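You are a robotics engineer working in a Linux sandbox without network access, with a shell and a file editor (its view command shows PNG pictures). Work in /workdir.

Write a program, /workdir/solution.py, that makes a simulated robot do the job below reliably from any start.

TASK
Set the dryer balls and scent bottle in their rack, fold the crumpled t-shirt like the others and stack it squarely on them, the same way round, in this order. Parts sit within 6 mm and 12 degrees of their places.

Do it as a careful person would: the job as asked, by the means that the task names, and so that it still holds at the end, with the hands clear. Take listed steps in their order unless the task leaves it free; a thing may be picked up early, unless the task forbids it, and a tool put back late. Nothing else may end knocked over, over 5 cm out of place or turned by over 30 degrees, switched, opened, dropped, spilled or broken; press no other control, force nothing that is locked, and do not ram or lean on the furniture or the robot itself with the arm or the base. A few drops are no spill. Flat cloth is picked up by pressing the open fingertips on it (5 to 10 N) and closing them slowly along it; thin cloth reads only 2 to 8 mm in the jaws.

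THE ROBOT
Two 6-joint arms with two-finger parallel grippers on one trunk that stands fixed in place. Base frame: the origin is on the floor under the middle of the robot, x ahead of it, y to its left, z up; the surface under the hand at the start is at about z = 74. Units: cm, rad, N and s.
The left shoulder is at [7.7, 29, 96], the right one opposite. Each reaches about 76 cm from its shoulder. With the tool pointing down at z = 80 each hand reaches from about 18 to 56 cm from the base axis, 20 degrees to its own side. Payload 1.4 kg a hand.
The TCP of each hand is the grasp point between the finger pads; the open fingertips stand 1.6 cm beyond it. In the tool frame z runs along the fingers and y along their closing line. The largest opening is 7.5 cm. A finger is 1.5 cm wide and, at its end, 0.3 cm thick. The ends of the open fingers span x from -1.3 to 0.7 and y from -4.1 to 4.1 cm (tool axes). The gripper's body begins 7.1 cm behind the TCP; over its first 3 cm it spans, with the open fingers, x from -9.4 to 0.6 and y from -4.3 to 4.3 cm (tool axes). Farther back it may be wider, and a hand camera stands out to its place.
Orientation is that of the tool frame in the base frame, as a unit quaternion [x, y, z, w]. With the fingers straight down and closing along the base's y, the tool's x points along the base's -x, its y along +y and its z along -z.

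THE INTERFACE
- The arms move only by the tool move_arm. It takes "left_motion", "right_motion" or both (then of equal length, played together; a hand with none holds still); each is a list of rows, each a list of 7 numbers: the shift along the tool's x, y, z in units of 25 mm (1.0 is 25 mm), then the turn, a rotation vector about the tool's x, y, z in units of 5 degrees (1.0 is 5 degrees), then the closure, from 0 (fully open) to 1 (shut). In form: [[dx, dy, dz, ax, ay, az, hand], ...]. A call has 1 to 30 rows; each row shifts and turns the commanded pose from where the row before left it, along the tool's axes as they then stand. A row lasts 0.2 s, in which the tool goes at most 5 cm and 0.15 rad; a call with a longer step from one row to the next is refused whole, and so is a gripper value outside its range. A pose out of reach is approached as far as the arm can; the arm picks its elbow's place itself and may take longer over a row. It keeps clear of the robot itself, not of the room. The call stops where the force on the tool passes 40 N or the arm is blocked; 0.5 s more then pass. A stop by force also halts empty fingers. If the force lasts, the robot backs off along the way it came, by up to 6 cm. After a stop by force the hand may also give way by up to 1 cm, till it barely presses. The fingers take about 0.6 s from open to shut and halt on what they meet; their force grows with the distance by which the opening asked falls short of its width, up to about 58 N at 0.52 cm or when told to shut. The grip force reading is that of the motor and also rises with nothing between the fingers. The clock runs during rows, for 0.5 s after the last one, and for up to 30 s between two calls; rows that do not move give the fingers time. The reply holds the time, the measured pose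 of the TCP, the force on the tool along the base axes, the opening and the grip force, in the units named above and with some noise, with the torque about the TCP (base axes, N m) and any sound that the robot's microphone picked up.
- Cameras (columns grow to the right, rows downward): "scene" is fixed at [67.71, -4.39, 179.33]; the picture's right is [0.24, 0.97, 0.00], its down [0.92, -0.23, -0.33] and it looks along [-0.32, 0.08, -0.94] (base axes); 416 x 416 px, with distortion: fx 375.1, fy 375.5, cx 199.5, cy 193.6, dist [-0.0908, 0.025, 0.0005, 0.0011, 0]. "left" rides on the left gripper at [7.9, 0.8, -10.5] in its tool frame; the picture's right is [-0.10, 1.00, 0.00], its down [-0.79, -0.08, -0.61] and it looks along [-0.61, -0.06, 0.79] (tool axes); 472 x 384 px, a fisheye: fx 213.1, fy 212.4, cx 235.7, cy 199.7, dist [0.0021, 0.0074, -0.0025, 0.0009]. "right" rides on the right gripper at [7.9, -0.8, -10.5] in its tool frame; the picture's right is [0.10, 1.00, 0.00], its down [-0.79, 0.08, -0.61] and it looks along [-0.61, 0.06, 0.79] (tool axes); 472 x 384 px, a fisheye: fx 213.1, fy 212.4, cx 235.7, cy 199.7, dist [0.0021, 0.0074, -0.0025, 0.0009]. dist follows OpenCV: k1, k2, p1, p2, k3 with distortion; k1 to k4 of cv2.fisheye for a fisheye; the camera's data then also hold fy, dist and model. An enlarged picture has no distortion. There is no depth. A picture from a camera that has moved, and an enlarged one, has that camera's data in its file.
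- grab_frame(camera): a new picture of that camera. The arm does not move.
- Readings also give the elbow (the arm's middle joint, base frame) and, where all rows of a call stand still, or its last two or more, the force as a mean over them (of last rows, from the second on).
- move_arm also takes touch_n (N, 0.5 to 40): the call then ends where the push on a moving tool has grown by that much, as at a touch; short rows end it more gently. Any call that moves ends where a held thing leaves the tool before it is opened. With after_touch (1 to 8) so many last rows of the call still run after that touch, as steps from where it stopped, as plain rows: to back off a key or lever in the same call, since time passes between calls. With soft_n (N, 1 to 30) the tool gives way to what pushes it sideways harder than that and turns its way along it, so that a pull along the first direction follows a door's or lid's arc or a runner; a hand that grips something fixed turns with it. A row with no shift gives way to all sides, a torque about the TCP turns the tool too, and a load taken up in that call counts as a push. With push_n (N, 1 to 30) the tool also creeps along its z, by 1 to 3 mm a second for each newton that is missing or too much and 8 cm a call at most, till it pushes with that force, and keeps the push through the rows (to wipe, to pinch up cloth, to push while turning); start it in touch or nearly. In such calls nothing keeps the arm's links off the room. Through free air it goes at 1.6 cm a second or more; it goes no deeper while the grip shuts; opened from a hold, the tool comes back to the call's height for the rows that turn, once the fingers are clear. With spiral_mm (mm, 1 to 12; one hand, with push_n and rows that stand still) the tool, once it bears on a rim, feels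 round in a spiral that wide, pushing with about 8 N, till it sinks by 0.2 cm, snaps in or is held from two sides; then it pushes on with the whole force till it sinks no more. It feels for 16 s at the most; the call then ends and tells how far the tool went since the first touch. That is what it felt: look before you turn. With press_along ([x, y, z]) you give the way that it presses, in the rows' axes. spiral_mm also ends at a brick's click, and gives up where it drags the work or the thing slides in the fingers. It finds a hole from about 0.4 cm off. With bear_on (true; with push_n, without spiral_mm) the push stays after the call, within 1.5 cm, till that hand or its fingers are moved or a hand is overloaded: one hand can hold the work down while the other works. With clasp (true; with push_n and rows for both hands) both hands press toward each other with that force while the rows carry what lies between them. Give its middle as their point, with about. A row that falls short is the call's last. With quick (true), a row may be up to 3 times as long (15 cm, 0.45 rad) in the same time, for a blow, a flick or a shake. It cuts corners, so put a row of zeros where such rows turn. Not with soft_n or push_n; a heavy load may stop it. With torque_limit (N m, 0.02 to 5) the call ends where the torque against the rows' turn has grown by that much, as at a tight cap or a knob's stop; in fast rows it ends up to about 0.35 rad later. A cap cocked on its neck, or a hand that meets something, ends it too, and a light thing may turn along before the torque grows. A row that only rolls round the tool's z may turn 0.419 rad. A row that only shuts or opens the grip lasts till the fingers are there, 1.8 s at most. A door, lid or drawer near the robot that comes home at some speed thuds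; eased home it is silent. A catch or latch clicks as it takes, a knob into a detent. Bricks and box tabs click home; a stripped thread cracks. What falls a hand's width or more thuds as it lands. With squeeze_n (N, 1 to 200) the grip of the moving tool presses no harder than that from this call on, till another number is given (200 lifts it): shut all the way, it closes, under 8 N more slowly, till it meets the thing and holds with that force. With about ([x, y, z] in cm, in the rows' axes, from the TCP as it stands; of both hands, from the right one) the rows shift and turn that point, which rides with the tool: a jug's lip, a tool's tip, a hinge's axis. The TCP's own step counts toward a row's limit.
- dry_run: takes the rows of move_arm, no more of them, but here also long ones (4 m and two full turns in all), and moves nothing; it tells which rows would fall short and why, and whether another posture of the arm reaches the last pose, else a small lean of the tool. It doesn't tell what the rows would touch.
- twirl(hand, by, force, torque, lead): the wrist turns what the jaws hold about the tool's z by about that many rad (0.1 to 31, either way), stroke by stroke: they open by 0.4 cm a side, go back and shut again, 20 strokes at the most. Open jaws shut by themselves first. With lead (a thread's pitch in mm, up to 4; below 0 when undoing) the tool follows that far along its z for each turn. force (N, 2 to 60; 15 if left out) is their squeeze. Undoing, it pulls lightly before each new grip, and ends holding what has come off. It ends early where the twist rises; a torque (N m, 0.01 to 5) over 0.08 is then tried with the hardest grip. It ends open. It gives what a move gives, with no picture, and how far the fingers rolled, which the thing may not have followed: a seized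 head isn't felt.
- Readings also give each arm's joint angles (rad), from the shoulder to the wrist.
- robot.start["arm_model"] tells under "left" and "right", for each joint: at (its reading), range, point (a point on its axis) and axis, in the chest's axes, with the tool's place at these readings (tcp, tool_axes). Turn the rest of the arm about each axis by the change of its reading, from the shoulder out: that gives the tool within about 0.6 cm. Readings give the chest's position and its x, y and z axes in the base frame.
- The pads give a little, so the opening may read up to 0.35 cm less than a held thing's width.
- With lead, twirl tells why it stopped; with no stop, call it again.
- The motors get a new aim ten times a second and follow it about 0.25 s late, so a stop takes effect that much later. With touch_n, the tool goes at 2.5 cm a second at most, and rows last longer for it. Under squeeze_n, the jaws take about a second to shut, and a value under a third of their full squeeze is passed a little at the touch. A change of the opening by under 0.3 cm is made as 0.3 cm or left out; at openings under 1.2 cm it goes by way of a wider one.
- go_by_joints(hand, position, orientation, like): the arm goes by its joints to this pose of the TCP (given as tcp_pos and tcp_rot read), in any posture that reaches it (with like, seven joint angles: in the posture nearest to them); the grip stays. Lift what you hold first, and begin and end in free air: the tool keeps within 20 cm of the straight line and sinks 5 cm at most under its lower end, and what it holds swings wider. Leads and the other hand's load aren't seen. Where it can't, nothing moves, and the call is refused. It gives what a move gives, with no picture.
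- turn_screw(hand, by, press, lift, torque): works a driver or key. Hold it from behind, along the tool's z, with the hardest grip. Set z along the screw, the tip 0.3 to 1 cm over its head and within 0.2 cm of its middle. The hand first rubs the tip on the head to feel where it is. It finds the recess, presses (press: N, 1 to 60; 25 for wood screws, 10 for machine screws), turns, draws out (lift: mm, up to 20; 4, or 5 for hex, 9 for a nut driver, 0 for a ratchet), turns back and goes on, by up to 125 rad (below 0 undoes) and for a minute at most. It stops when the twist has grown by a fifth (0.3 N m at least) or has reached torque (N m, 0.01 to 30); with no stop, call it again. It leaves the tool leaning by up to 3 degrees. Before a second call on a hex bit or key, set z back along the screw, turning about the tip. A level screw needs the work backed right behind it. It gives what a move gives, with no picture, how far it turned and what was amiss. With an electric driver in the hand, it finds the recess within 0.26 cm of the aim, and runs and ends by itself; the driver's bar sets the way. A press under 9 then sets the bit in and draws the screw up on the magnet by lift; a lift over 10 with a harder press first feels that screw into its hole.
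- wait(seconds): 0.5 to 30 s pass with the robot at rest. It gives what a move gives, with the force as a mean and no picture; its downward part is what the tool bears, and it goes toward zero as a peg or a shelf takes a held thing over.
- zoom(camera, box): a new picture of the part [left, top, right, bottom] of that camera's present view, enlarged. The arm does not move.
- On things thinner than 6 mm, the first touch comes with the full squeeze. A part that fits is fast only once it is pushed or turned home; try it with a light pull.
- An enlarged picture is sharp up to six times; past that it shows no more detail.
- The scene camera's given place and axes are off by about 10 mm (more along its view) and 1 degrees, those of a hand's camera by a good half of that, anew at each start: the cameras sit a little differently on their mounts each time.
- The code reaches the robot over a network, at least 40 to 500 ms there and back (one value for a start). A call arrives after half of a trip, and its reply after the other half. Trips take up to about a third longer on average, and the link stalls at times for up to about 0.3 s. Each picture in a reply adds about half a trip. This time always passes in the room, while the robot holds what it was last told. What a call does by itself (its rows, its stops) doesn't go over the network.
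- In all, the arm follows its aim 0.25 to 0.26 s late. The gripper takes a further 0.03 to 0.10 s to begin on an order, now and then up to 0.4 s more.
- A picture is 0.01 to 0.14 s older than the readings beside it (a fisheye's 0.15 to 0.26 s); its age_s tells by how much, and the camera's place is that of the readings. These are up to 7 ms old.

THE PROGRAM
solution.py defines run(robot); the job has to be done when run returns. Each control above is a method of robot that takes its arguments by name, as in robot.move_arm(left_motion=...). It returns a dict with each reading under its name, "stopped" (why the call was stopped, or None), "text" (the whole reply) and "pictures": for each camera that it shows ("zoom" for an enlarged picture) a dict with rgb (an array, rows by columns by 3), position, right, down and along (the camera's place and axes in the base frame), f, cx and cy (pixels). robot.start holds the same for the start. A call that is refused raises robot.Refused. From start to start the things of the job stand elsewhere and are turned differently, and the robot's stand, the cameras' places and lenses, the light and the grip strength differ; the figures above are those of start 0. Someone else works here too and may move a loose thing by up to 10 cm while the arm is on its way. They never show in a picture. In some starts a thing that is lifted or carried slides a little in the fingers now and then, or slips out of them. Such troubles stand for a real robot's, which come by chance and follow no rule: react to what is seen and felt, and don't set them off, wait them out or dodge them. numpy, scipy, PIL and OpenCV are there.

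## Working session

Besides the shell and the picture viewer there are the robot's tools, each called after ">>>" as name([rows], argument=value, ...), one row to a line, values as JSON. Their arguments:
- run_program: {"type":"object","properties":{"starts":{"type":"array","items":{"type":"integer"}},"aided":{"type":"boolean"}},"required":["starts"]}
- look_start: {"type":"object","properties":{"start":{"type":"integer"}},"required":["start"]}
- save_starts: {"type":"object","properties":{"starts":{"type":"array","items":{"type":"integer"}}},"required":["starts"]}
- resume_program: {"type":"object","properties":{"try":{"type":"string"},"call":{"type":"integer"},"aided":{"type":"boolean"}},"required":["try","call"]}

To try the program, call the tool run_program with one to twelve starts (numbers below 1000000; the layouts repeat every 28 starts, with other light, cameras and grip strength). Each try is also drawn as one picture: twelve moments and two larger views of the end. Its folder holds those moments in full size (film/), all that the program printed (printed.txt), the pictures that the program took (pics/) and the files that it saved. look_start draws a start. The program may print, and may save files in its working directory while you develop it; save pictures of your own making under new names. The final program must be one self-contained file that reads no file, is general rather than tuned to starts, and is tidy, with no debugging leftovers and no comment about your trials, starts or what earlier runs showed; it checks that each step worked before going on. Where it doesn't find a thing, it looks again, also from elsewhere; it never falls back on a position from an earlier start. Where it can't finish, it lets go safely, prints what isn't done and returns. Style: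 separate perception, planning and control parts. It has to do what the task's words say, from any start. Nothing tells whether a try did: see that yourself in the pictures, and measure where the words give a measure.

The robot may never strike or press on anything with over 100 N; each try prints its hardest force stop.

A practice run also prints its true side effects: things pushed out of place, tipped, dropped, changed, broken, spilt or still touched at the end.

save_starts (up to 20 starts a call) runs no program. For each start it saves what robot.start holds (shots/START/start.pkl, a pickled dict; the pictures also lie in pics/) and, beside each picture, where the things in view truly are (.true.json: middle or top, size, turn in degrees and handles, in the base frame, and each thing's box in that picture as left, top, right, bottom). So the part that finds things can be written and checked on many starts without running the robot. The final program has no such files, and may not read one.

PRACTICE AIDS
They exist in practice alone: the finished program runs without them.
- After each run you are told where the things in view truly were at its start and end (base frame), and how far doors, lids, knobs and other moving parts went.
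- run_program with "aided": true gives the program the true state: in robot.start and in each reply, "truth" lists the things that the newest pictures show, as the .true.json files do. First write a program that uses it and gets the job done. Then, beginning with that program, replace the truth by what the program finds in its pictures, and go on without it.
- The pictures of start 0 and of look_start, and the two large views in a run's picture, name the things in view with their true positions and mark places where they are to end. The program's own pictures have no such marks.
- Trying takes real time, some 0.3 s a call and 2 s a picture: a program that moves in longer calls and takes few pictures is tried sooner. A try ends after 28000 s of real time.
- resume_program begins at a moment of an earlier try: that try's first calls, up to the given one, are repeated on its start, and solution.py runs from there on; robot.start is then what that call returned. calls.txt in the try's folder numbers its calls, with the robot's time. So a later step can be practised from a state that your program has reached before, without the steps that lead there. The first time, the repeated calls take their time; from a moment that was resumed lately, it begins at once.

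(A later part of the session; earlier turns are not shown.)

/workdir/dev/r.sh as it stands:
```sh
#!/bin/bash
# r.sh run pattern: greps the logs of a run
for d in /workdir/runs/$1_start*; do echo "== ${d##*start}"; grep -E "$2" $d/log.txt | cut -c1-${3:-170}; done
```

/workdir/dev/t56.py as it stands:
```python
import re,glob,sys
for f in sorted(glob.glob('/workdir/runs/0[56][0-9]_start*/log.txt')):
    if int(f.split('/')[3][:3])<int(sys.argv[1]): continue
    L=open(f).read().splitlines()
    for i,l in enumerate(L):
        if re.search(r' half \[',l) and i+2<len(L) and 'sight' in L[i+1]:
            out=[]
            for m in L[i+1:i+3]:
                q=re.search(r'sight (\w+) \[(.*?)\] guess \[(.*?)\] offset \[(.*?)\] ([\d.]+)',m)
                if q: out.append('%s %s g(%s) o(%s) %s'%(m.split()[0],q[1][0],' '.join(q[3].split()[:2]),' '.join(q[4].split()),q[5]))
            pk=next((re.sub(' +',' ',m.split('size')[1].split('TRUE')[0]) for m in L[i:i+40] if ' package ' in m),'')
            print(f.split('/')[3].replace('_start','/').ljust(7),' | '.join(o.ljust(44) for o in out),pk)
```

```bash
cd /workdir && wc -l src/*.py && cat src/h_fold.py
```

```text
   227 src/a_head.py
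   467 src/b_see.py
   315 src/b_see_cloth.py
    43 src/c_eyes.py
   262 src/d_plan.py
   325 src/e_plan_cloth.py
   170 src/f_control.py
   597 src/g_job.py
   538 src/h_fold.py
    16 src/z_run.py
  2960 total
CLOTH_FORCE, CLOTH_THICKNESS = 40.0, (0.1, 1.3)
HEM_WIDTH, SHOULDER_WIDTH, WIDEST_STRIP, FOLDED_LENGTH = 15.8, 16.8, 20.0, 22.3
ROUNDS = 7
HEAP_AREA, HEAP_DIRECTIONS = 450.0, (125.0, 192.0)


class ClothHands:
    """Pinches cloth that the scene camera has shown, carries it and lets it go."""

    def __init__(self, place):
        self.place, self.arms, self.eyes = place, place.arms, place.eyes
        self.offsets, self.held, self.caution = {hand: [] for hand in SIDE}, {}, 0.6

    def offset(self, hand, point):
        """By how much the arm's readings differ from the scene camera's view near a point, as learned at the pinches."""
        known = self.offsets[hand] + [(point + (60.0, 0.0, 0.0), np.zeros(3))]
        weights = [0.7 ** (len(known) - k) / (length((point - spot)[:2]) + 2.0) ** 3 for k, (spot, _) in enumerate(known)]
        return np.average([offset for _, offset in known], axis=0, weights=weights)

    def plan(self, options, waypoints):
        """The score, the pinches and the paths of the best carry that the robot allows."""
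        plans = plan_carries(options, waypoints, self.place.obstacles())
        plans = [plan for plan in plans if len(options) == 1 or min(map(arm_gap, *last(plan).values())) > -2.0]
        for margin, (score, pinches, paths) in itertools.product((self.caution + 0.7, self.caution), plans):
            read = {hand: [shifted(pose, self.offset(hand, pose.pos)) for pose in with_hops(hand, path)] for hand, path in paths.items()}
            if len(pinches) == 1 or self.arms.keep_apart(read, margin):
                if len(pinches) == 2: log('   gap %.1f margin %.1f' % (min(map(arm_gap, *read.values())), margin))  #D
                return score, pinches, paths
        return -math.inf, None, None

    def plan_alone(self, options, waypoints):
        """The pinch of the hand that follows the waypoints better."""
        return max((self.plan({hand: options[hand]}, {hand: waypoints}) for hand in options), key=first)[1]

    def sight(self, hand, shirt, spot):
        """Where a spot of the shirt lies in the arm's readings, told by the shirt's rim in the picture from above."""
        view, guess = self.eyes.hand(hand), self.offset(hand, spot) * (1, 1, 0)
        rim = shirt.rim[length(shirt.rim - spot[:2]) < 18.0]
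        seen, turn, match = register(view, at(rim, CLOTH_Z) + guess, shirt.outward(rim), spot + guess,
                                     np.array([1.3, 1.3, 0.8, 0.06, 0.06, 0.05]), 0.5)
        tip = view.tool.pos + view.tool.rot @ FINGERTIP
        log('   sight', hand, spot[:2], 'guess', guess, 'offset', tip + (seen - tip) @ turn - spot, '%.2f' % match)  #D
        if match < 0.4:
            raise Trouble("the shirt does not lie where it did")
        return tip + (seen - tip) @ turn

    def rehearse(self, shirt, paths, spots):
        """Takes the empty hands to where a carry will end, to learn how their readings differ there, and back."""
        above = {hand: raised(path[0], SAFE_Z - path[0].pos[2]) for hand, path in paths.items()}
        self.arms.travel(above)
        offsets = {hand: [self.offset(hand, spot)] for hand, spot in spots.items()}
        for height in (12.0, 7.0):
            self.arms.move({hand: [raised(path[-1], height)] for hand, path in paths.items()})
            for hand, spot in spots.items():
                with contextlib.suppress(Trouble):
                    offsets[hand].append(self.sight(hand, shirt, spot) - spot)
        for hand, spot in spots.items():
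            self.offsets[hand].append((spot, np.median(offsets[hand], axis=0)))
        self.arms.move({hand: [pose] for hand, pose in above.items()})

    def miss(self, hand, shirt, pinch):
        """The way along the table from the fingertips, which bear on it, to the spot that they are to pinch."""
        view = self.eyes.hand(hand)
        tip = view.tool.pos + view.tool.rot @ fingertip(pinch.pose.rot)
        distances = length(shirt.rim - pinch.spot[:2])
        rim = shirt.rim[distances < distances.min() + 5.0]
        seen, _, match = register(view, tip + at(rim - pinch.spot[:2], 0.3), shirt.outward(rim), tip,
                                  np.array([0.9, 0.9, 0.15, 0.04, 0.04, 0.05]), 1.0)
        log('   miss', hand, seen - tip, '%.2f' % match, 'z %.1f' % tip[2])  #D
        return (seen - tip) * (1, 1, 0) * (match > 0.5)

    def tip(self, hand, pinch):
        pose = self.arms.pose(hand)
        return pose.pos + pose.rot @ fingertip(pinch.pose.rot)

    def touch(self, shirt, pinches, aims, push):
        """Brings the fingertips down on their spots. Mends the aims, which are in the arms' readings, where they miss."""
        arms, hands = self.arms, list(aims)
        for last_try in (False, False, True):
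            above = {hand: arms.pose(hand).pos - self.tip(hand, pinches[hand]) + aims[hand] + 2.0 * UP for hand in hands}
            arms.shift({hand: above[hand] - arms.pose(hand).pos for hand in hands})
            arms.settle(above, 0.35, 2, (1, 1, 0))
            arms.press(hands, 2.0, push)
            for hand in hands[:]:
                miss = self.miss(hand, shirt, pinches[hand]) if shirt else np.zeros(3)
                tip, spot = self.tip(hand, pinches[hand]), pinches[hand].spot
                self.offsets[hand].append((spot, tip + miss - 0.4 * UP - spot))
                aims[hand] = at(aims[hand] + miss, min(tip[2], aims[hand][2] + 0.5))
                if length(miss) < 0.8 or last_try:
                    hands.remove(hand)
            if not hands:
                return
            self.hover(hands)

    def hover(self, hands):
        self.arms.shift({hand: (4.3 + self.arms.lag(hand)) * UP for hand in hands})

    def pinch(self, shirt, pinches, opening=3.5):
        """Takes hold of the cloth. The shirt's silhouette, if there is one, guides the hands."""
        arms = self.arms
        if not pinches:
            raise Trouble("the hands cannot reach the shirt")
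        arms.park([hand for hand in SIDE if hand not in pinches])
        arms.plan_opening(pinches, opening)
        log('  pinch', {h: (p.spot[:2], int(p.yaw), p.tilt, round(float(p.score), 1)) for h, p in pinches.items()})  #D
        arms.travel({hand: shifted(pinch.pose, self.offset(hand, pinch.spot) + 4.0 * UP) for hand, pinch in pinches.items()})
        aims = {hand: self.sight(hand, shirt, pinch.spot) if shirt else pinch.spot for hand, pinch in pinches.items()}
        self.held = dict(pinches)
        for push, wider, dip in ((9.0, 0.5, 0.0), (11.0, 1.2, 0.07), (14.0, None, None)):
            self.touch(shirt, self.held, aims, push)
            arms.shut(aims, CLOTH_FORCE)
            log('   shut', [arms.opening(h) for h in aims])  #D
            aims = {hand: aim for hand, aim in aims.items() if not self.holds(hand)}
            if not aims or not wider:
                break
            self.hover(aims)
            arms.plan_opening(aims, opening + wider)
            for hand in aims:
                inward = at(-0.6 * unit(pinches[hand].outward), 0.0)
                aims[hand] = aims[hand] + inward
                self.held[hand] = self.held[hand]._replace(spot=self.held[hand].spot + inward)
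            arms.move({hand: [Pose(arms.aim[hand].pos + 0.1 * UP, turn_about(at(dip * unit(pinches[hand].outward + 90), 0.0)) @ arms.aim[hand].rot)]
                       for hand in aims})
        self.check()

    def holds(self, hand):
        return CLOTH_THICKNESS[0] <= self.arms.opening(hand) <= CLOTH_THICKNESS[1]

    def check(self):
        for hand in self.held:
            if not self.holds(hand):
                raise Trouble(f"the {hand} hand holds no cloth")

    def carry(self, waypoints, step=3.0, settle=False):
        paths = {}
        for hand, pinch in self.held.items():
            ahead = [Waypoint(point + self.offset(hand, point), turn, lean) for point, turn, lean in waypoints[hand]]
            paths[hand] = follow(hand, pinch, ahead, np.zeros((0, 4)), NEEDED_EASINGS)[0]
            if paths[hand] is None:
                raise Trouble(f"the {hand} arm cannot carry the shirt there")
        self.arms.move(paths, step)
        if settle:
            self.arms.settle({hand: path[-1].pos for hand, path in paths.items()}, 0.45, 1, (1, 1, 0))
        log('   carried', {h: (self.arms.pose(h).pos - p[-1].pos, self.arms.opening(h)) for h, p in paths.items()})  #D
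        self.check()

    def release(self, onward=(0.0, 0.0), opening=2.7):
        """Lets go and rises; moving onward meanwhile lays the pinched edge down."""
        hands, self.held = list(self.held), {}
        if hands:
            self.arms.set_opening(hands, opening)
            self.arms.shift({hand: at(onward, 5.0) for hand in hands})

    def put_down(self):
        """Ends a carry that went wrong: brings cloth that hangs high back to where it was taken, and lets go."""
        if self.arms.unsure == set(SIDE):
            self.caution = min(self.caution + 0.4, 1.8)
        try:
            if any(self.arms.aim[hand].pos[2] > 84.0 for hand in self.held):
                self.arms.move({hand: [shifted(pinch.pose, self.offset(hand, pinch.spot) + 4.5 * UP)] for hand, pinch in self.held.items()})
        except Trouble as trouble:
            print(f"Putting the shirt down: {trouble}.")
        try:
            self.release()
        except Trouble as trouble:
            print(f"Letting the shirt go: {trouble}.")


class Folding:
    """Spreads the shirt, folds it and stacks it on the pile."""

    def __init__(self, place, racking):
        self.place, self.racking, self.arms, self.eyes, self.hands = place, racking, place.arms, place.eyes, ClothHands(place)
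        self.site = self.frame = None
        self.chance, self.leeway, self.mishaps = np.random.default_rng(0), 0.0, 0

    def run(self):
        """Gives what is left undone. A fold that does not come out neat is shaken out and made again."""
        place = self.place
        place.find_pile()
        self.site = Site(place.table, place.rack, place.pile, self.eyes.scene())
        for count in range(ROUNDS):
            try:
                self.spread(count == 0)
                self.racking.mend()
                self.fold_sides()
                self.attempt("Folding the shirt in half", self.fold_in_half)
                return self.square_up(*self.attempt("Stacking the shirt", self.stack))
            except Spoiled as reason:
                print(f"Folding the shirt anew: {reason}.")
                self.leeway += 0.1
        return ["the shirt is not folded and stacked"]

    def recover(self, name, trouble):
        print(f"{name}: {trouble}.")
        self.mishaps += 1
        self.hands.put_down()

    def attempt(self, name, step, *arguments):
        self.mishaps = 0
        for _ in range(3):
            try:
                return step(*arguments)
            except Trouble as trouble:
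                self.recover(name, trouble)
        raise Spoiled(name.lower() + " did not work")

    def options(self, hand, spot, outward, slack):
        """The pinches at a spot on the table. After mishaps, chance has a say in which is best."""
        options = pinch_options(hand, at(spot, TABLE_Z), outward, slack, self.place.obstacles())
        return [option._replace(score=option.score + self.chance.normal(0.0, 0.08 * min(self.mishaps, 3))) for option in options]

    def edge_options(self, hand, shirt, near, inside, slack):
        """The pinches that take the shirt's rim near a place, so far inside it."""
        rim = shirt.nearest(near + self.chance.normal(0.0, 0.6 * min(self.mishaps, 3), 2))
        spot = rim - inside * shirt.outward(rim)
        return self.options(hand, spot, angle_of(shirt.outward(rim)), slack) if spot[0] > self.place.table.near + 1.2 else []

    # Spreading

    def spread(self, heaped):
        """Lays the shirt out flat and face down, with the collar toward the robot."""
        lays, self.mishaps = [], 0
        for count in range(20):
            mark('spread', self)  #D
            try:
                shirt = self.place.look_at_shirt()
                collar, body = find_neck(shirt)
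                if collar and not shirt.face_up:
                    self.frame = body_frame(shirt, collar)
                    if lies_flat(shirt, self.frame, 0.9 + 0.04 * count) and self.site.suits(self.frame):
                        return
                self.lay_anew(shirt, collar, body, lays, heaped and count < 3)
                self.mishaps = 0
            except Trouble as trouble:
                self.recover("Spreading the shirt", trouble)
        raise Spoiled("it could not be spread out")

    def lay_anew(self, shirt, collar, body, lays, heaped):
        """Lays the shirt down by the best hold that it offers, and notes which; no hold is tried on and on."""
        if collar and lays[-4:] != ["shoulders"] * 4 and self.lay_by_shoulders(shirt, collar):
            return lays.append("shoulders")
        if heaped and shirt.area < HEAP_AREA:
            return self.open_heap(shirt)
        body = collar or body
        face_down, face_up = body_holds(shirt, body) if body else ([], [])
        if self.shake_out_by_any(shirt, face_down, lays):
            return
        if body and "shoulders" not in lays[-2:] and self.lay_by_shoulders(shirt, body):
            return lays.append("shoulders")
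        if self.shake_out_by_any(shirt, face_up, lays):
            return
        neck_at_right = body and abs(wrap(body.heading - 95.0)) < 35.0
        if (neck_at_right and "reversal" not in lays[-2:]) or len(lays) % 9 == 8:
            lays.append("reversal")
            if self.reverse(shirt):
                return
        if not self.shake_out_by_any(shirt, corner_holds(shirt, self.chance), lays):
            self.fetch(shirt)

    def shake_out_by_any(self, shirt, holds, lays):
        for hold in holds:
            if hold.name == "corners" or lays[-4:].count(hold.name) < 2:
                lays.append(hold.name)
                if self.shake_out(shirt, hold):
                    return True
                lays.pop()
        return False

    def open_heap(self, shirt):
        """Shakes a heap out by its corners on the near side. If the hands cannot take both, draws the left one out first."""
        corners = shirt.corners()
        hold = Hold("heap", corners[[(corners @ unit(direction)).argmax() for direction in HEAP_DIRECTIONS]], LAY_AWAY)
        if not self.shake_out(shirt, hold) and not any(self.tug(shirt, hold.spots[0], 8.0 * unit(way)) for way in (100, 130, 70)):
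            raise Trouble("the hands cannot reach the heap")

    def fetch(self, shirt):
        """Drags a shirt that two hands cannot take toward the middle of the free table."""
        way = self.site.middle - shirt.centre + self.chance.normal(0.0, 3.0, 2)
        corners = sorted(shirt.corners(), key=lambda corner: -corner @ way)
        if not any(self.tug(shirt, corner, way * (1.0 + 6.0 / length(way))) for corner in corners):
            raise Trouble("the hands cannot reach the shirt")

    def tug(self, shirt, corner, way):
        """Draws a corner along the table. Gives whether an arm can do so."""
        log('  tug', way)  #D
        return self.lead(shirt, corner, [Waypoint(at(corner + share * way, TABLE_Z + 2.0), 0.0, None) for share in (0.1, 0.5, 1.0)])

    def reverse(self, shirt):
        """Brings the shirt's right end over to the left, where both hands reach it. Gives whether an arm can do so."""
        log('  reversal')  #D
        end = self.site.for_lay[LAY_AWAY][0].world((-19.0, 17.0))
        return any(self.lead(shirt, corner, reversal_waypoints(corner, end)) for corner in sorted(shirt.corners(), key=last)[:3])

    def lead(self, shirt, corner, waypoints):
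        """Leads a corner through the waypoints with either hand. Gives whether an arm can do so."""
        pinches = self.hands.plan_alone({hand: self.edge_options(hand, shirt, corner, 0.9, 50) for hand in SIDE}, waypoints)
        if pinches:
            self.hands.pinch(shirt, pinches, 3.0)
            self.hands.carry({hand: waypoints for hand in pinches})
            self.hands.release(unit(angle_of(waypoints[-1].point - waypoints[-2].point)), 3.0)
        return bool(pinches)

    def plan_lay(self, options, goals, lay, width=None):
        """The pinches and the goal of the first lay that the arms can make."""
        if all(options.values()):
            start, apart = bar_frame({hand: options[hand][0].spot for hand in SIDE})
            for goal in goals * int(abs(wrap(start.heading)) < 115):
                stations = hoist_stations(start, goal, lay) + lay_stations(goal, lay)
                widths = [apart] * len(HOIST) + [max(apart, width or apart)] * len(lay)
                waypoints = {hand: [bar_waypoints([station], wide, start.heading)[hand][0] for station, wide in zip(stations, widths)]
                             for hand in SIDE}
                pinches = self.hands.plan(options, waypoints)[1]
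                if pinches:
                    return pinches, goal
        return None, None

    def shake_out(self, shirt, hold):
        """Lifts the shirt by a hold, draws the hands apart and lays it down away from the robot. Gives whether the arms can do so."""
        if not 10.0 < length(hold.spots[0] - hold.spots[1]) < 42.0:
            return False
        hands, widest = self.hands, SHAKE_WIDTH if hold.lay == LAY_AWAY else 2 * BODY_HALF + 1.0
        options = {hand: self.edge_options(hand, shirt, spot, 0.9, 50) for hand, spot in zip(SIDE, hold.spots)}
        pinches, goal = self.plan_lay(options, self.site.for_lay[hold.lay][:3], hold.lay, widest)
        if pinches is None:
            return False
        log('  hold', hold.name, 'long' if hold.lay != LAY_AWAY else 'short')  #D
        hands.pinch(shirt, pinches, 3.0)
        start, width = bar_frame({hand: pinch.spot for hand, pinch in pinches.items()})
        hoist = hoist_stations(start, goal, hold.lay)
        hands.carry(bar_waypoints(hoist, width, start.heading), 4.0)
        while width < widest:
            before, step = self.span(), min(7.0, widest - width)
            hands.carry(bar_waypoints(hoist[-1:], width + step, start.heading))
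            if self.span() - before < step - 2.2:
                width = self.span() - 1.0
                log('   taut at', width)  #D
                break
            width += step
        hands.carry(bar_waypoints(lay_stations(goal, hold.lay), width, start.heading), 4.0)
        hands.release(opening=3.0)
        return True

    def span(self):
        return length(self.arms.pose("left").pos - self.arms.pose("right").pos)

    def lay_by_shoulders(self, shirt, collar):
        """Lays the shirt down by its shoulders, which leaves it face down. Gives whether the arms can do so."""
        for reach in SHOULDER_REACHES:
            log('  shoulder lay', reach)  #D
            spots = shoulder_spots(shirt, collar, reach)
            options = {hand: self.edge_options(hand, shirt, spot, 0.5, 30) for hand, spot in zip(SIDE, spots)}
            if length(spots[0] - spots[1]) > 20.0 and self.lay_toward(shirt, options, shoulder_lay(reach)):
                return True
        return False

    def lay_toward(self, shirt, options, lay):
        """Lifts the shirt and lays it down toward the robot, so that it trails flat behind the hands."""
        hands = self.hands
        pinches, goal = self.plan_lay(options, self.site.for_folding, lay)
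        if pinches is None:
            return False
        hands.pinch(shirt, pinches)
        start, width = bar_frame({hand: pinch.spot for hand, pinch in pinches.items()})
        hands.carry(bar_waypoints(hoist_stations(start, goal, lay), width + 0.5, start.heading), 4.0)
        hands.carry(bar_waypoints(lay_stations(goal, lay), width + 0.5, start.heading))
        hands.release(-3.0 * unit(goal.heading), 3.0)
        return True

    # Folding

    def look(self):
        shirt = self.place.look_at_shirt()
        self.frame = follow_neck(shirt, self.frame)
        log('strip', self.frame.origin, *np.array([shirt.sides(self.frame, a) for a in (5, 11, 17, 23, 29, 35, 41)]).T, ts())  #D
        ahead = self.frame.local(shirt.rim)[:, 0]
        if abs(ahead.min()) > 3.5 or abs(ahead.max() - SHIRT_LENGTH - 1.5) > 4.0:
            raise Spoiled("it does not lie stretched out")
        return shirt

    def fold_flap(self, shirt, grip, flat, width, stations, lift, drop):
        """Turns the cloth at the place grip over, so that the shirt gets this width at the stations along its axis.

        The hand goes toward the mirror image of flat, which is where that place would lie on a smooth shirt.
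        It stops short, and goes on by what the scene camera shows of the crease. Gives whether a hand can do so."""
        frame, hands, side = self.frame, self.hands, np.sign(grip[1])
        other = np.mean([abs(shirt.sides(frame, ahead)[int(side < 0)]) for ahead in stations])
        crease = side * (width / 2 + np.clip(width / 2 + 0.7 - other, -0.7, 0.7) * (other < width / 2 + 3.0))
        held = np.array([flat[0], 2 * crease - flat[1] + 1.2 * side])
        waypoints = flap_waypoints(frame.world(grip), frame.world(held), lift, drop)
        height = waypoints[-1].point[2]
        options = {hand: self.options(hand, frame.world(grip), frame.heading + 90 * side, 30) for hand in SIDE}
        pinches = hands.plan_alone(options, waypoints + [Waypoint(at(frame.world(held - (0.0, 3.0 * side)), height), 0.0, None)])
        if pinches is None:
            return False
        hands.pinch(shirt, pinches)
        for _ in range(4):
            hands.carry({hand: waypoints for hand in pinches}, 2.0, settle=True)
            view = self.eyes.zoom(frame.world((np.mean(stations), crease)), 16.0)
            points = find_crease(view, frame, stations, side)
            log('   crease %.1f' % crease, 'held', held, points[:, 0].astype(int), points[:, 1])  #D
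            pull = crease_pull(points, held, crease) if len(points) else np.array([0.0, 2 * crease - flat[1] - held[1]])
            if abs(pull[0]) < 1.2 and pull[1] * side > -0.6:
                break
            held = np.clip(held + pull, (flat[0] - 3.5, -7.0), (flat[0] + 2.5, 7.0))
            waypoints = [Waypoint(at(frame.world(held), height), 0.0, None)]
        hands.release(-1.0 * side * frame.axes[1])
        return True

    def fold_hem_corner(self, side):
        shirt = self.look()
        for ahead in shirt.end(self.frame, side * 12.0) - np.array([6.0, 7.5, 9.5, 11.5]):
            grip = (ahead, shirt.sides(self.frame, ahead)[int(side > 0)] - side)
            if self.fold_flap(shirt, grip, grip, HEM_WIDTH, ahead + np.arange(-3.0, 3.1, 1.5), 4.5, 1.2):
                return
        raise Trouble("the hands cannot reach the hem")

    def fold_sleeve(self, side):
        shirt = self.look()
        rim = self.frame.local(shirt.rim)
        grip = rim[side * rim[:, 1] > (side * rim[:, 1]).max() - 1.0].mean(axis=0) - (0.0, 0.6 * side)
        if not self.fold_flap(shirt, grip, stretched_sleeve(grip), SHOULDER_WIDTH, np.arange(6.0, 21.0, 2.0), 7.0, 1.5):
            raise Trouble("the hands cannot reach the sleeve")

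    def tidy_strip(self):
        """Folds in what still sticks out at the sides. Gives the strip."""
        for last_look in (False, False, False, True):
            shirt = self.look()
            self.frame = body_frame(shirt, self.frame)
            rim = self.frame.local(shirt.rim)
            log('   width %.1f %.1f' % (rim[:, 1].min(), rim[:, 1].max()))  #D
            if np.ptp(rim[:, 1]) < WIDEST_STRIP + self.leeway:
                return shirt
            side = np.sign(rim[np.abs(rim[:, 1]).argmax(), 1])
            tip = rim[side * rim[:, 1] > (side * rim[:, 1]).max() - 0.5]
            tip = tip[len(tip) // 2] - (0.0, 0.6 * side)
            stations = np.clip(tip[0], 8.0, SHIRT_LENGTH - 4.0) + np.arange(-3.0, 3.1, 1.5)
            if last_look or not self.fold_flap(shirt, tip, tip, SHOULDER_WIDTH, stations, 4.5, 1.5):
                raise Spoiled("it is too wide")

    def fold_sides(self):
        mark('sides', self)  #D
        for step, side in itertools.product((self.fold_hem_corner, self.fold_sleeve), (1, -1)):
            self.attempt("Folding a side in", step, side)

    def fold_in_half(self):
        """Lifts the neck, which draws the hem nearer, and lays it just beyond the hem."""
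        mark('half', self)  #D
        hands, shirt, frame = self.hands, self.tidy_strip(), self.frame
        strip = np.mean([shirt.end(frame, across) for across in (-6.0, 0.0, 6.0)])
        for wider in (0.0, 0.6, 1.2):
            grips = neck_grips(shirt, frame, wider)
            options = {hand: self.options(hand, frame.world(grips[hand]), frame.heading + 180 - 10 * side, 20) for hand, side in SIDE.items()}
            waypoints = neck_waypoints(frame, grips, NECK_LIFT + half_fold_stations(strip - 12.0))
            _, pinches, paths = hands.plan(options, waypoints)
            log('   half', frame.origin, '%.1f strip %.1f' % (frame.heading, strip), np.array(list(grips.values())).ravel())  #D
            if pinches:
                hands.rehearse(shirt, paths, {hand: at(waypoints[hand][-1].point, TABLE_Z) for hand in SIDE})
                break
        hands.pinch(shirt, pinches, 3.9)
        hands.carry(neck_waypoints(frame, grips, NECK_LIFT))
        middle = frame.world((22.0, 0.0))
        lying = find_shirt(self.eyes.zoom(middle, 24.0), middle, 26.0, self.place.pile)
        if lying is None:
            raise Trouble("the hem is not seen")
        hem = np.mean([lying.end(frame, across) for across in (-6.0, 0.0, 6.0)])
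        aside = np.mean([lying.sides(frame, hem - back) for back in (3.0, 5.0, 7.0)])
        log('   hem %.1f aside %.1f' % (hem, aside), ts())  #D
        frame = Frame(frame.world((0.0, np.clip(aside, -2.0, 2.0))), frame.heading)
        beyond = np.clip(2 * FOLDED_LENGTH - strip - 3.2, -0.2, 2.3)
        hands.carry(neck_waypoints(frame, grips, half_fold_stations(hem + beyond)), settle=True)
        hands.release(2.0 * unit(frame.heading), 2.3)
        self.frame = Frame(frame.world((hem - 9.0, 0.0)), frame.heading)

    # Stacking

    def stack(self):
        mark('stack', self)  #D
        place, hands = self.place, self.hands
        shirt = place.look_at_shirt()
        package, size = find_package(shirt, self.frame.heading)
        faults = [fault for fault, excess in package_faults(shirt, package, size).items() if excess > self.leeway]
        log('package', package.origin, '%.1f' % package.heading, 'size', size, 'fill %.2f' % (shirt.area / size.prod()), ts())  #D
        if faults:
            raise Spoiled(", ".join(faults))
        if not place.look_at_pile(17.0):
            place.find_pile()
        bare = place.overlook_pile()
        rim = package.local(shirt.rim)
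        grip = rim[(rim @ (1.0, 1.0)).argmin()] + (1.5, 1.5)
        log('   grip', grip)  #D
        waypoints = {"right": square_drag(package, grip, place.pile)}
        options = self.options("right", package.world(grip), package.heading + angle_of(grip), 10)
        hands.pinch(shirt, hands.plan({"right": options}, waypoints)[1], 4.5)
        hands.offsets["right"].append((at(place.pile.origin, TABLE_Z), np.zeros(3)))
        hands.carry(waypoints, settle=True)
        self.arms.shift({"right": -1.0 * UP})
        hands.release(opening=3.7)
        mark('stacked', self)  #D
        return bare, size, package.local(shirt.print_centre)

    def square_up(self, bare, size, duck):
        """Draws the shirt on the pile into its place if it lies beside it; failing that, takes it off again. Gives what is left undone.

        bare is a view of the pile without it; size and the place of the print are those that it had on the table."""
        pile = self.place.pile
        for last_look in (False, False, True):
            shift, fault = stack_fault(bare, self.place.overlook_pile(), pile, size, duck)
            log('over', shift, '%.1f' % fault, te())  #D
            last_look = last_look or not 0.6 < length(shift) < 6.0
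            if fault < self.leeway + 0.3 * last_look:
                return []
            if last_look:
                break
            way = -shift / length(shift)
            grip = shift + way / np.abs(way / (size / 2 - 1.8)).max()
            with contextlib.suppress(Spoiled):
                self.attempt("Squaring the shirt", self.draw_on_pile, grip, [at(pile.world(grip - shift), PILE_Z + 2.5)])
        corner = np.clip(shift, -4.0, 4.0) + (size / 2 - 2.2) * (-1, 1)
        aside, middle = pile.world(corner + (0.0, 14.0)), self.site.middle + (0.0, 10.0)
        try:
            self.attempt("Taking the shirt off the pile", self.draw_on_pile, corner,
                         [at(aside, PILE_Z + 7.0), at(middle, PILE_Z), at(middle, CLOTH_Z + 2.0)])
        except Spoiled:
            return ["the shirt does not lie square on the pile"]
        raise Spoiled("it did not lie square on the pile")

    def draw_on_pile(self, grip, points):
        """Pinches the shirt on the pile at a place of the pile's frame, and draws it through the points."""
        pile, hands = self.place.pile, self.hands
        spot = at(pile.world(grip * (1.0 - 0.1 * self.mishaps)), PILE_Z + 1.0)
        options = pinch_options("right", spot, pile.heading + angle_of(grip), 50, np.zeros((0, 4)), 0.0)
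        waypoints = {"right": [Waypoint(point, 0.0, None) for point in [spot + 1.5 * UP] + points]}
        hands.pinch(None, hands.plan({"right": options}, waypoints)[1], 4.0)
        hands.carry(waypoints, settle=True)
        hands.release(opening=3.5)
```

```bash
cd /workdir && dev/r.sh 062 'REAL fault|overhangs|draw out|^package' 170; python dev/t56.py 62 | tail -30
```

```text
== 1
== 11
200 302.4    draw out [-7.7 -2.1  0.4] 5.09
425 665.1    overhangs [1.5 0.5 0.1 0. ] edges [-10.6  -9.2  11.1   9.1] duck [-0.1  0.6]
425 665.1 REAL fault -0.6
438 681.0    overhangs [1.3 0.5 0.5 0.6] edges [-10.6  -9.2  11.1   9.1] duck [0.9 0.7]
438 681.0 REAL fault -0.8
669 1088.0    overhangs [ 0.9 -0.3 -0.3  0.8] edges [-10.6  -9.2  11.1   9.4] duck [-0.3  0.7]
== 12
141 200.3    draw out [-5.7 -5.7  0.4] 5.09
377 553.6    overhangs [ 1.5  2.2  0.5 -0.5] edges [-10.9  -9.2  10.9   9. ] duck [-0.3 -0.5]
377 553.6 REAL fault 0.5
388 570.6    overhangs [ 0.9  1.3  1.  -0.4] edges [-10.9  -9.2  10.9   9. ] duck [0.7 1.1]
388 570.6 REAL fault -0.4
399 586.4    overhangs [1.  0.3 0.8 0.3] edges [-10.9  -9.2  10.9   9. ] duck [0.6 2. ]
399 586.4 REAL fault -1.1
713 1052.6    overhangs [ 0.3  1.1  0.2 -0.6] edges [-10.9  -9.2  10.9   9. ] duck [-0.4 -1. ]
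== 14
363 577.2    overhangs [-0.7  1.3  1.1 -0.5] edges [-10.8  -9.3  11.2   9.2] duck [-0.6 -1.8]
363 577.2 REAL fault -0.8
374 593.8    overhangs [-0.1  0.5  0.1 -0.3] edges [-10.8  -9.3  11.2   9.2] duck [-2.1  0.1]
374 593.8 REAL fault -1.4
842 1353.5    overhangs [ 0.8  1.2  1.2 -0.5] edges [-10.8  -9.3  11.1   9.1] duck [-0.2 -1. ]
== 17
331 535.6    overhangs [ 0.2  2.6  0.4 -0.5] edges [-11.   -9.2  10.9   8.9] duck [ 0.1 -0.2]
331 535.6 REAL fault 1.5
342 554.4    overhangs [-0.1  2.6  0.2 -0.5] edges [-11.   -9.2  10.9   8.9] duck [0.5 1.2]
342 554.4 REAL fault 1.5
353 573.7    overhangs [-0.3  2.4  0.3  0.5] edges [-11.   -9.2  10.9   8.9] duck [0.3 3. ]
353 573.7 REAL fault 1.3
== 19
739 1201.8    overhangs [-0.3 -0.1  0.3 -0.6] edges [-10.9  -9.1  11.    9. ] duck [ 0.6 -0.3]
739 1201.8 REAL fault -0.8
== 23
343 553.6    overhangs [0.4 0.4 1.  0.9] edges [-10.5  -9.2  11.2   9.3] duck [-0.3  0.5]
343 553.6 REAL fault -1.1
== 25
367 598.1    overhangs [ 0.3  1.5  0.2 -0.6] edges [-10.9  -9.1  10.9   9.1] duck [-0.2 -2.1]
367 598.1 REAL fault -0.5
378 615.8    overhangs [ 0.3  0.5 -0.  -0.4] edges [-10.9  -9.1  10.9   9.1] duck [ 0.4 -0.5]
378 615.8 REAL fault -1.5
389 633.1    overhangs [ 0.   0.2 -0.   0.1] edges [-10.9  -9.1  10.9   9.1] duck [0.6 0.1]
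389 633.1 REAL fault -1.8
805 1350.4    overhangs [0.3 1.7 1.  0.6] edges [-10.9  -9.1  10.9   9.1] duck [ 0.9 -1.1]
== 26
316 475.2    overhangs [ 0.5  2.   0.9 -0.6] edges [-10.8  -9.2  11.1   9.1] duck [ 0.2 -1.2]
316 475.2 REAL fault -0.1
328 493.3    overhangs [ 0.5  1.3  0.6 -0.5] edges [-10.8  -9.2  11.1   9.1] duck [0.1 0.3]
328 493.3 REAL fault -0.8
339 510.4    overhangs [0.2 0.7 0.2 0.3] edges [-10.8  -9.2  11.1   9.1] duck [0.1 1.1]
339 510.4 REAL fault -1.4
== 27
380 547.1    overhangs [0.2 1.2 0.9 0. ] edges [-10.8  -9.1  11.    9. ] duck [ 0.  -0.5]
380 547.1 REAL fault -0.9
392 562.4    overhangs [ 0.1  1.   0.3 -0.1] edges [-10.8  -9.1  11.    9. ] duck [-0.4  0.9]
392 562.4 REAL fault -1.1
403 578.5    overhangs [ 0.1  0.7 -0.1  0.3] edges [-10.8  -9.1  11.    9. ] duck [-0.5  1.6]
403 578.5 REAL fault -1.4
743 1095.2    overhangs [ 0.4  2.1  1.  -0. ] edges [-10.8  -9.1  11.    9. ] duck [0.3 0.1]
== 4
638 940.5    overhangs [-0.2  2.1  1.2 -0.6] edges [-10.8  -9.2  11.1   9. ] duck [ 1.4 -0.5]
638 940.5 REAL fault 1.4
650 956.7    overhangs [-0.  -0.5  0.9 -0.6] edges [-10.8  -9.2  11.1   9. ] duck [0.4 1.4]
650 956.7 REAL fault -1.2
== 6
453 795.3    overhangs [ 1.   1.1  0.8 -0.1] edges [-10.9  -9.2  11.    9.1] duck [0.3 0.1]
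453 795.3 REAL fault -1.0
463 814.9    overhangs [0.9 0.5 0.5 0.2] edges [-10.9  -9.2  11.    9.1] duck [0.8 1. ]
463 814.9 REAL fault -1.2
062/1   378 l g(-0.6 -0.5) o(-0.4 -0.4 -0.) 1.00     | 379 r g(2.1 1.4) o(0.6 0.4 0.4) 0.97          [21.7 16.5] fill 0.91 
062/1   976 l g(-0.4 -0.6) o(-0. 0.4 0.3) 1.00       | 977 r g(0.8 1.1) o(0.3 0.5 0.3) 0.97          [21.5 18.7] fill 0.89 
062/11  382 l g(-1.4 -0.7) o(-2.1 -1.9 -0.2) 0.28    | 383 r g(0. -0.5) o(-0.5 -0.8 0.1) 1.00        [23.3 18.7] fill 0.91 
062/11  627 l g(-1.2 -0.5) o(0.6 -7.8 1.3) 0.63      | 628 r g(0.3 -0.7) o(-1. -1.2 0.3) 0.95        [23. 18.1] fill 0.91 
062/12  316 l g(0.3 -0.1) o(-0.5 0.6 0.5) 0.95       | 317 r g(-0.3 0.4) o(-0.9 0.3 0.1) 1.00        [22.8 17.7] fill 0.91 
062/12  660 l g(0.2 0.1) o(-0.1 0.5 0.2) 1.00        | 661 r g(-0.5 1.) o(-1.2 0.5 -0.3) 1.00        [22.3 17.5] fill 0.90 
062/14  312 l g(1.6 0.6) o(0.3 0.3 1.6) 1.00         | 313 r g(2. 1.8) o(0.9 1.4 0.3) 1.00           [21.9 18.4] fill 0.89 
062/14  799 l g(1.7 0.3) o(3.2 0.5 0.2) 0.98         | 800 r g(2.1 1.8) o(1.4 1.2 0.3) 1.00          [22.5 18.9] fill 0.88 
062/17  278 l g(3. -0.1) o(-0.1 1.2 1.5) 1.00        | 279 r g(-0.2 0.7) o(-0.2 0. 0.1) 1.00         [22.1 17.1] fill 0.91 
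062/17  1032 l g(3.4 -0.4) o(0.3 1.2 1.3) 1.00       | 1033 r g(-0.4 0.6) o(-1.3 -0.4 0.2) 1.00     
062/19  696 l g(-0.5 -0.4) o(-0.6 -0.4 0.1) 1.00     | 697 r g(-0.4 0.1) o(-0.9 0.5 -0.1) 1.00       [21.2 16.7] fill 0.93 
062/23  299 l g(0.4 0.3) o(0.9 1.1 0.1) 1.00         | 300 r g(3.1 2.) o(1.7 1.3 3.8) 1.00           [22.1 18.3] fill 0.89 
062/23  741 l g(0. -0.1) o(-0.3 0.6 0.6) 1.00        | 742 r g(3.9 2.2) o(1.7 0.8 0.2) 1.00          [21.6 19. ] fill 0.90 
062/25  307 l g(-0.2 -0.3) o(-2.9 -0. -0.6) 0.98     | 308 r g(0.3 -0.) o(-0.2 -0.4 0.1) 1.00        [22.5 18. ] fill 0.92 
062/25  734 l g(0.4 0.1) o(-0.2 0.7 -0.3) 1.00       | 735 r g(-0.2 -0.1) o(0.1 -0.3 0.) 1.00        [22.6 19.9] fill 0.90 
062/25  760 l g(0.2 0.5) o(-0.7 0.4 0.) 1.00         | 761 r g(-0.1 -0.3) o(-0.1 -0.3 -0.1) 1.00     [22.6 19.9] fill 0.90 
062/26  273 l g(1.2 0.4) o(1.9 1.6 0.4) 1.00         | 274 r g(1.6 1.7) o(1.3 1.5 -0.1) 1.00         [24. 18.5] fill 0.91 
062/26  905 l g(1.3 0.6) o(2.3 1.8 0.4) 1.00         | 906 r g(0.8 2.2) o(1. 1.6 -0.) 1.00           [22.1 20.1] fill 0.84 
062/27  319 l g(-0. 0.4) o(3. -0.1 0.6) 0.91         | 320 r g(-0.1 2.3) o(-0.5 2.8 -0.1) 1.00       [23.1 18.2] fill 0.89 
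062/27  692 l g(-0.3 0.9) o(-0.8 -12.3 5.2) 1.00     | 693 r g(-0.2 2.2) o(-0.5 2.6 -0.2) 1.00       [22.2 18.9] fill 0.92 
062/4   287 l g(-3.2 -0.5) o(-4. 1.4 -0.1) 0.95      | 288 r g(-0. 0.2) o(-0.2 -0.3 0.1) 1.00        [22.1 17.6] fill 0.84 
062/4   530 l g(-2.2 -0.8) o(-2.9 0.5 -0.4) 1.00     | 531 r g(0.1 0.1) o(-0.1 -0.2 0.1) 1.00       
062/4   573 l g(-2.2 0.2) o(-3.4 0.6 -0.4) 1.00      | 574 r g(-0.1 -0.2) o(-0.1 -0.2 0.1) 1.00      [23. 16.7] fill 0.88 
062/6   393 l g(1.4 0.3) o(0.7 1.3 0.6) 1.00         | 394 r g(0. 1.7) o(-0.3 1.8 -0.4) 1.00         [23. 18.3] fill 0.94 
```

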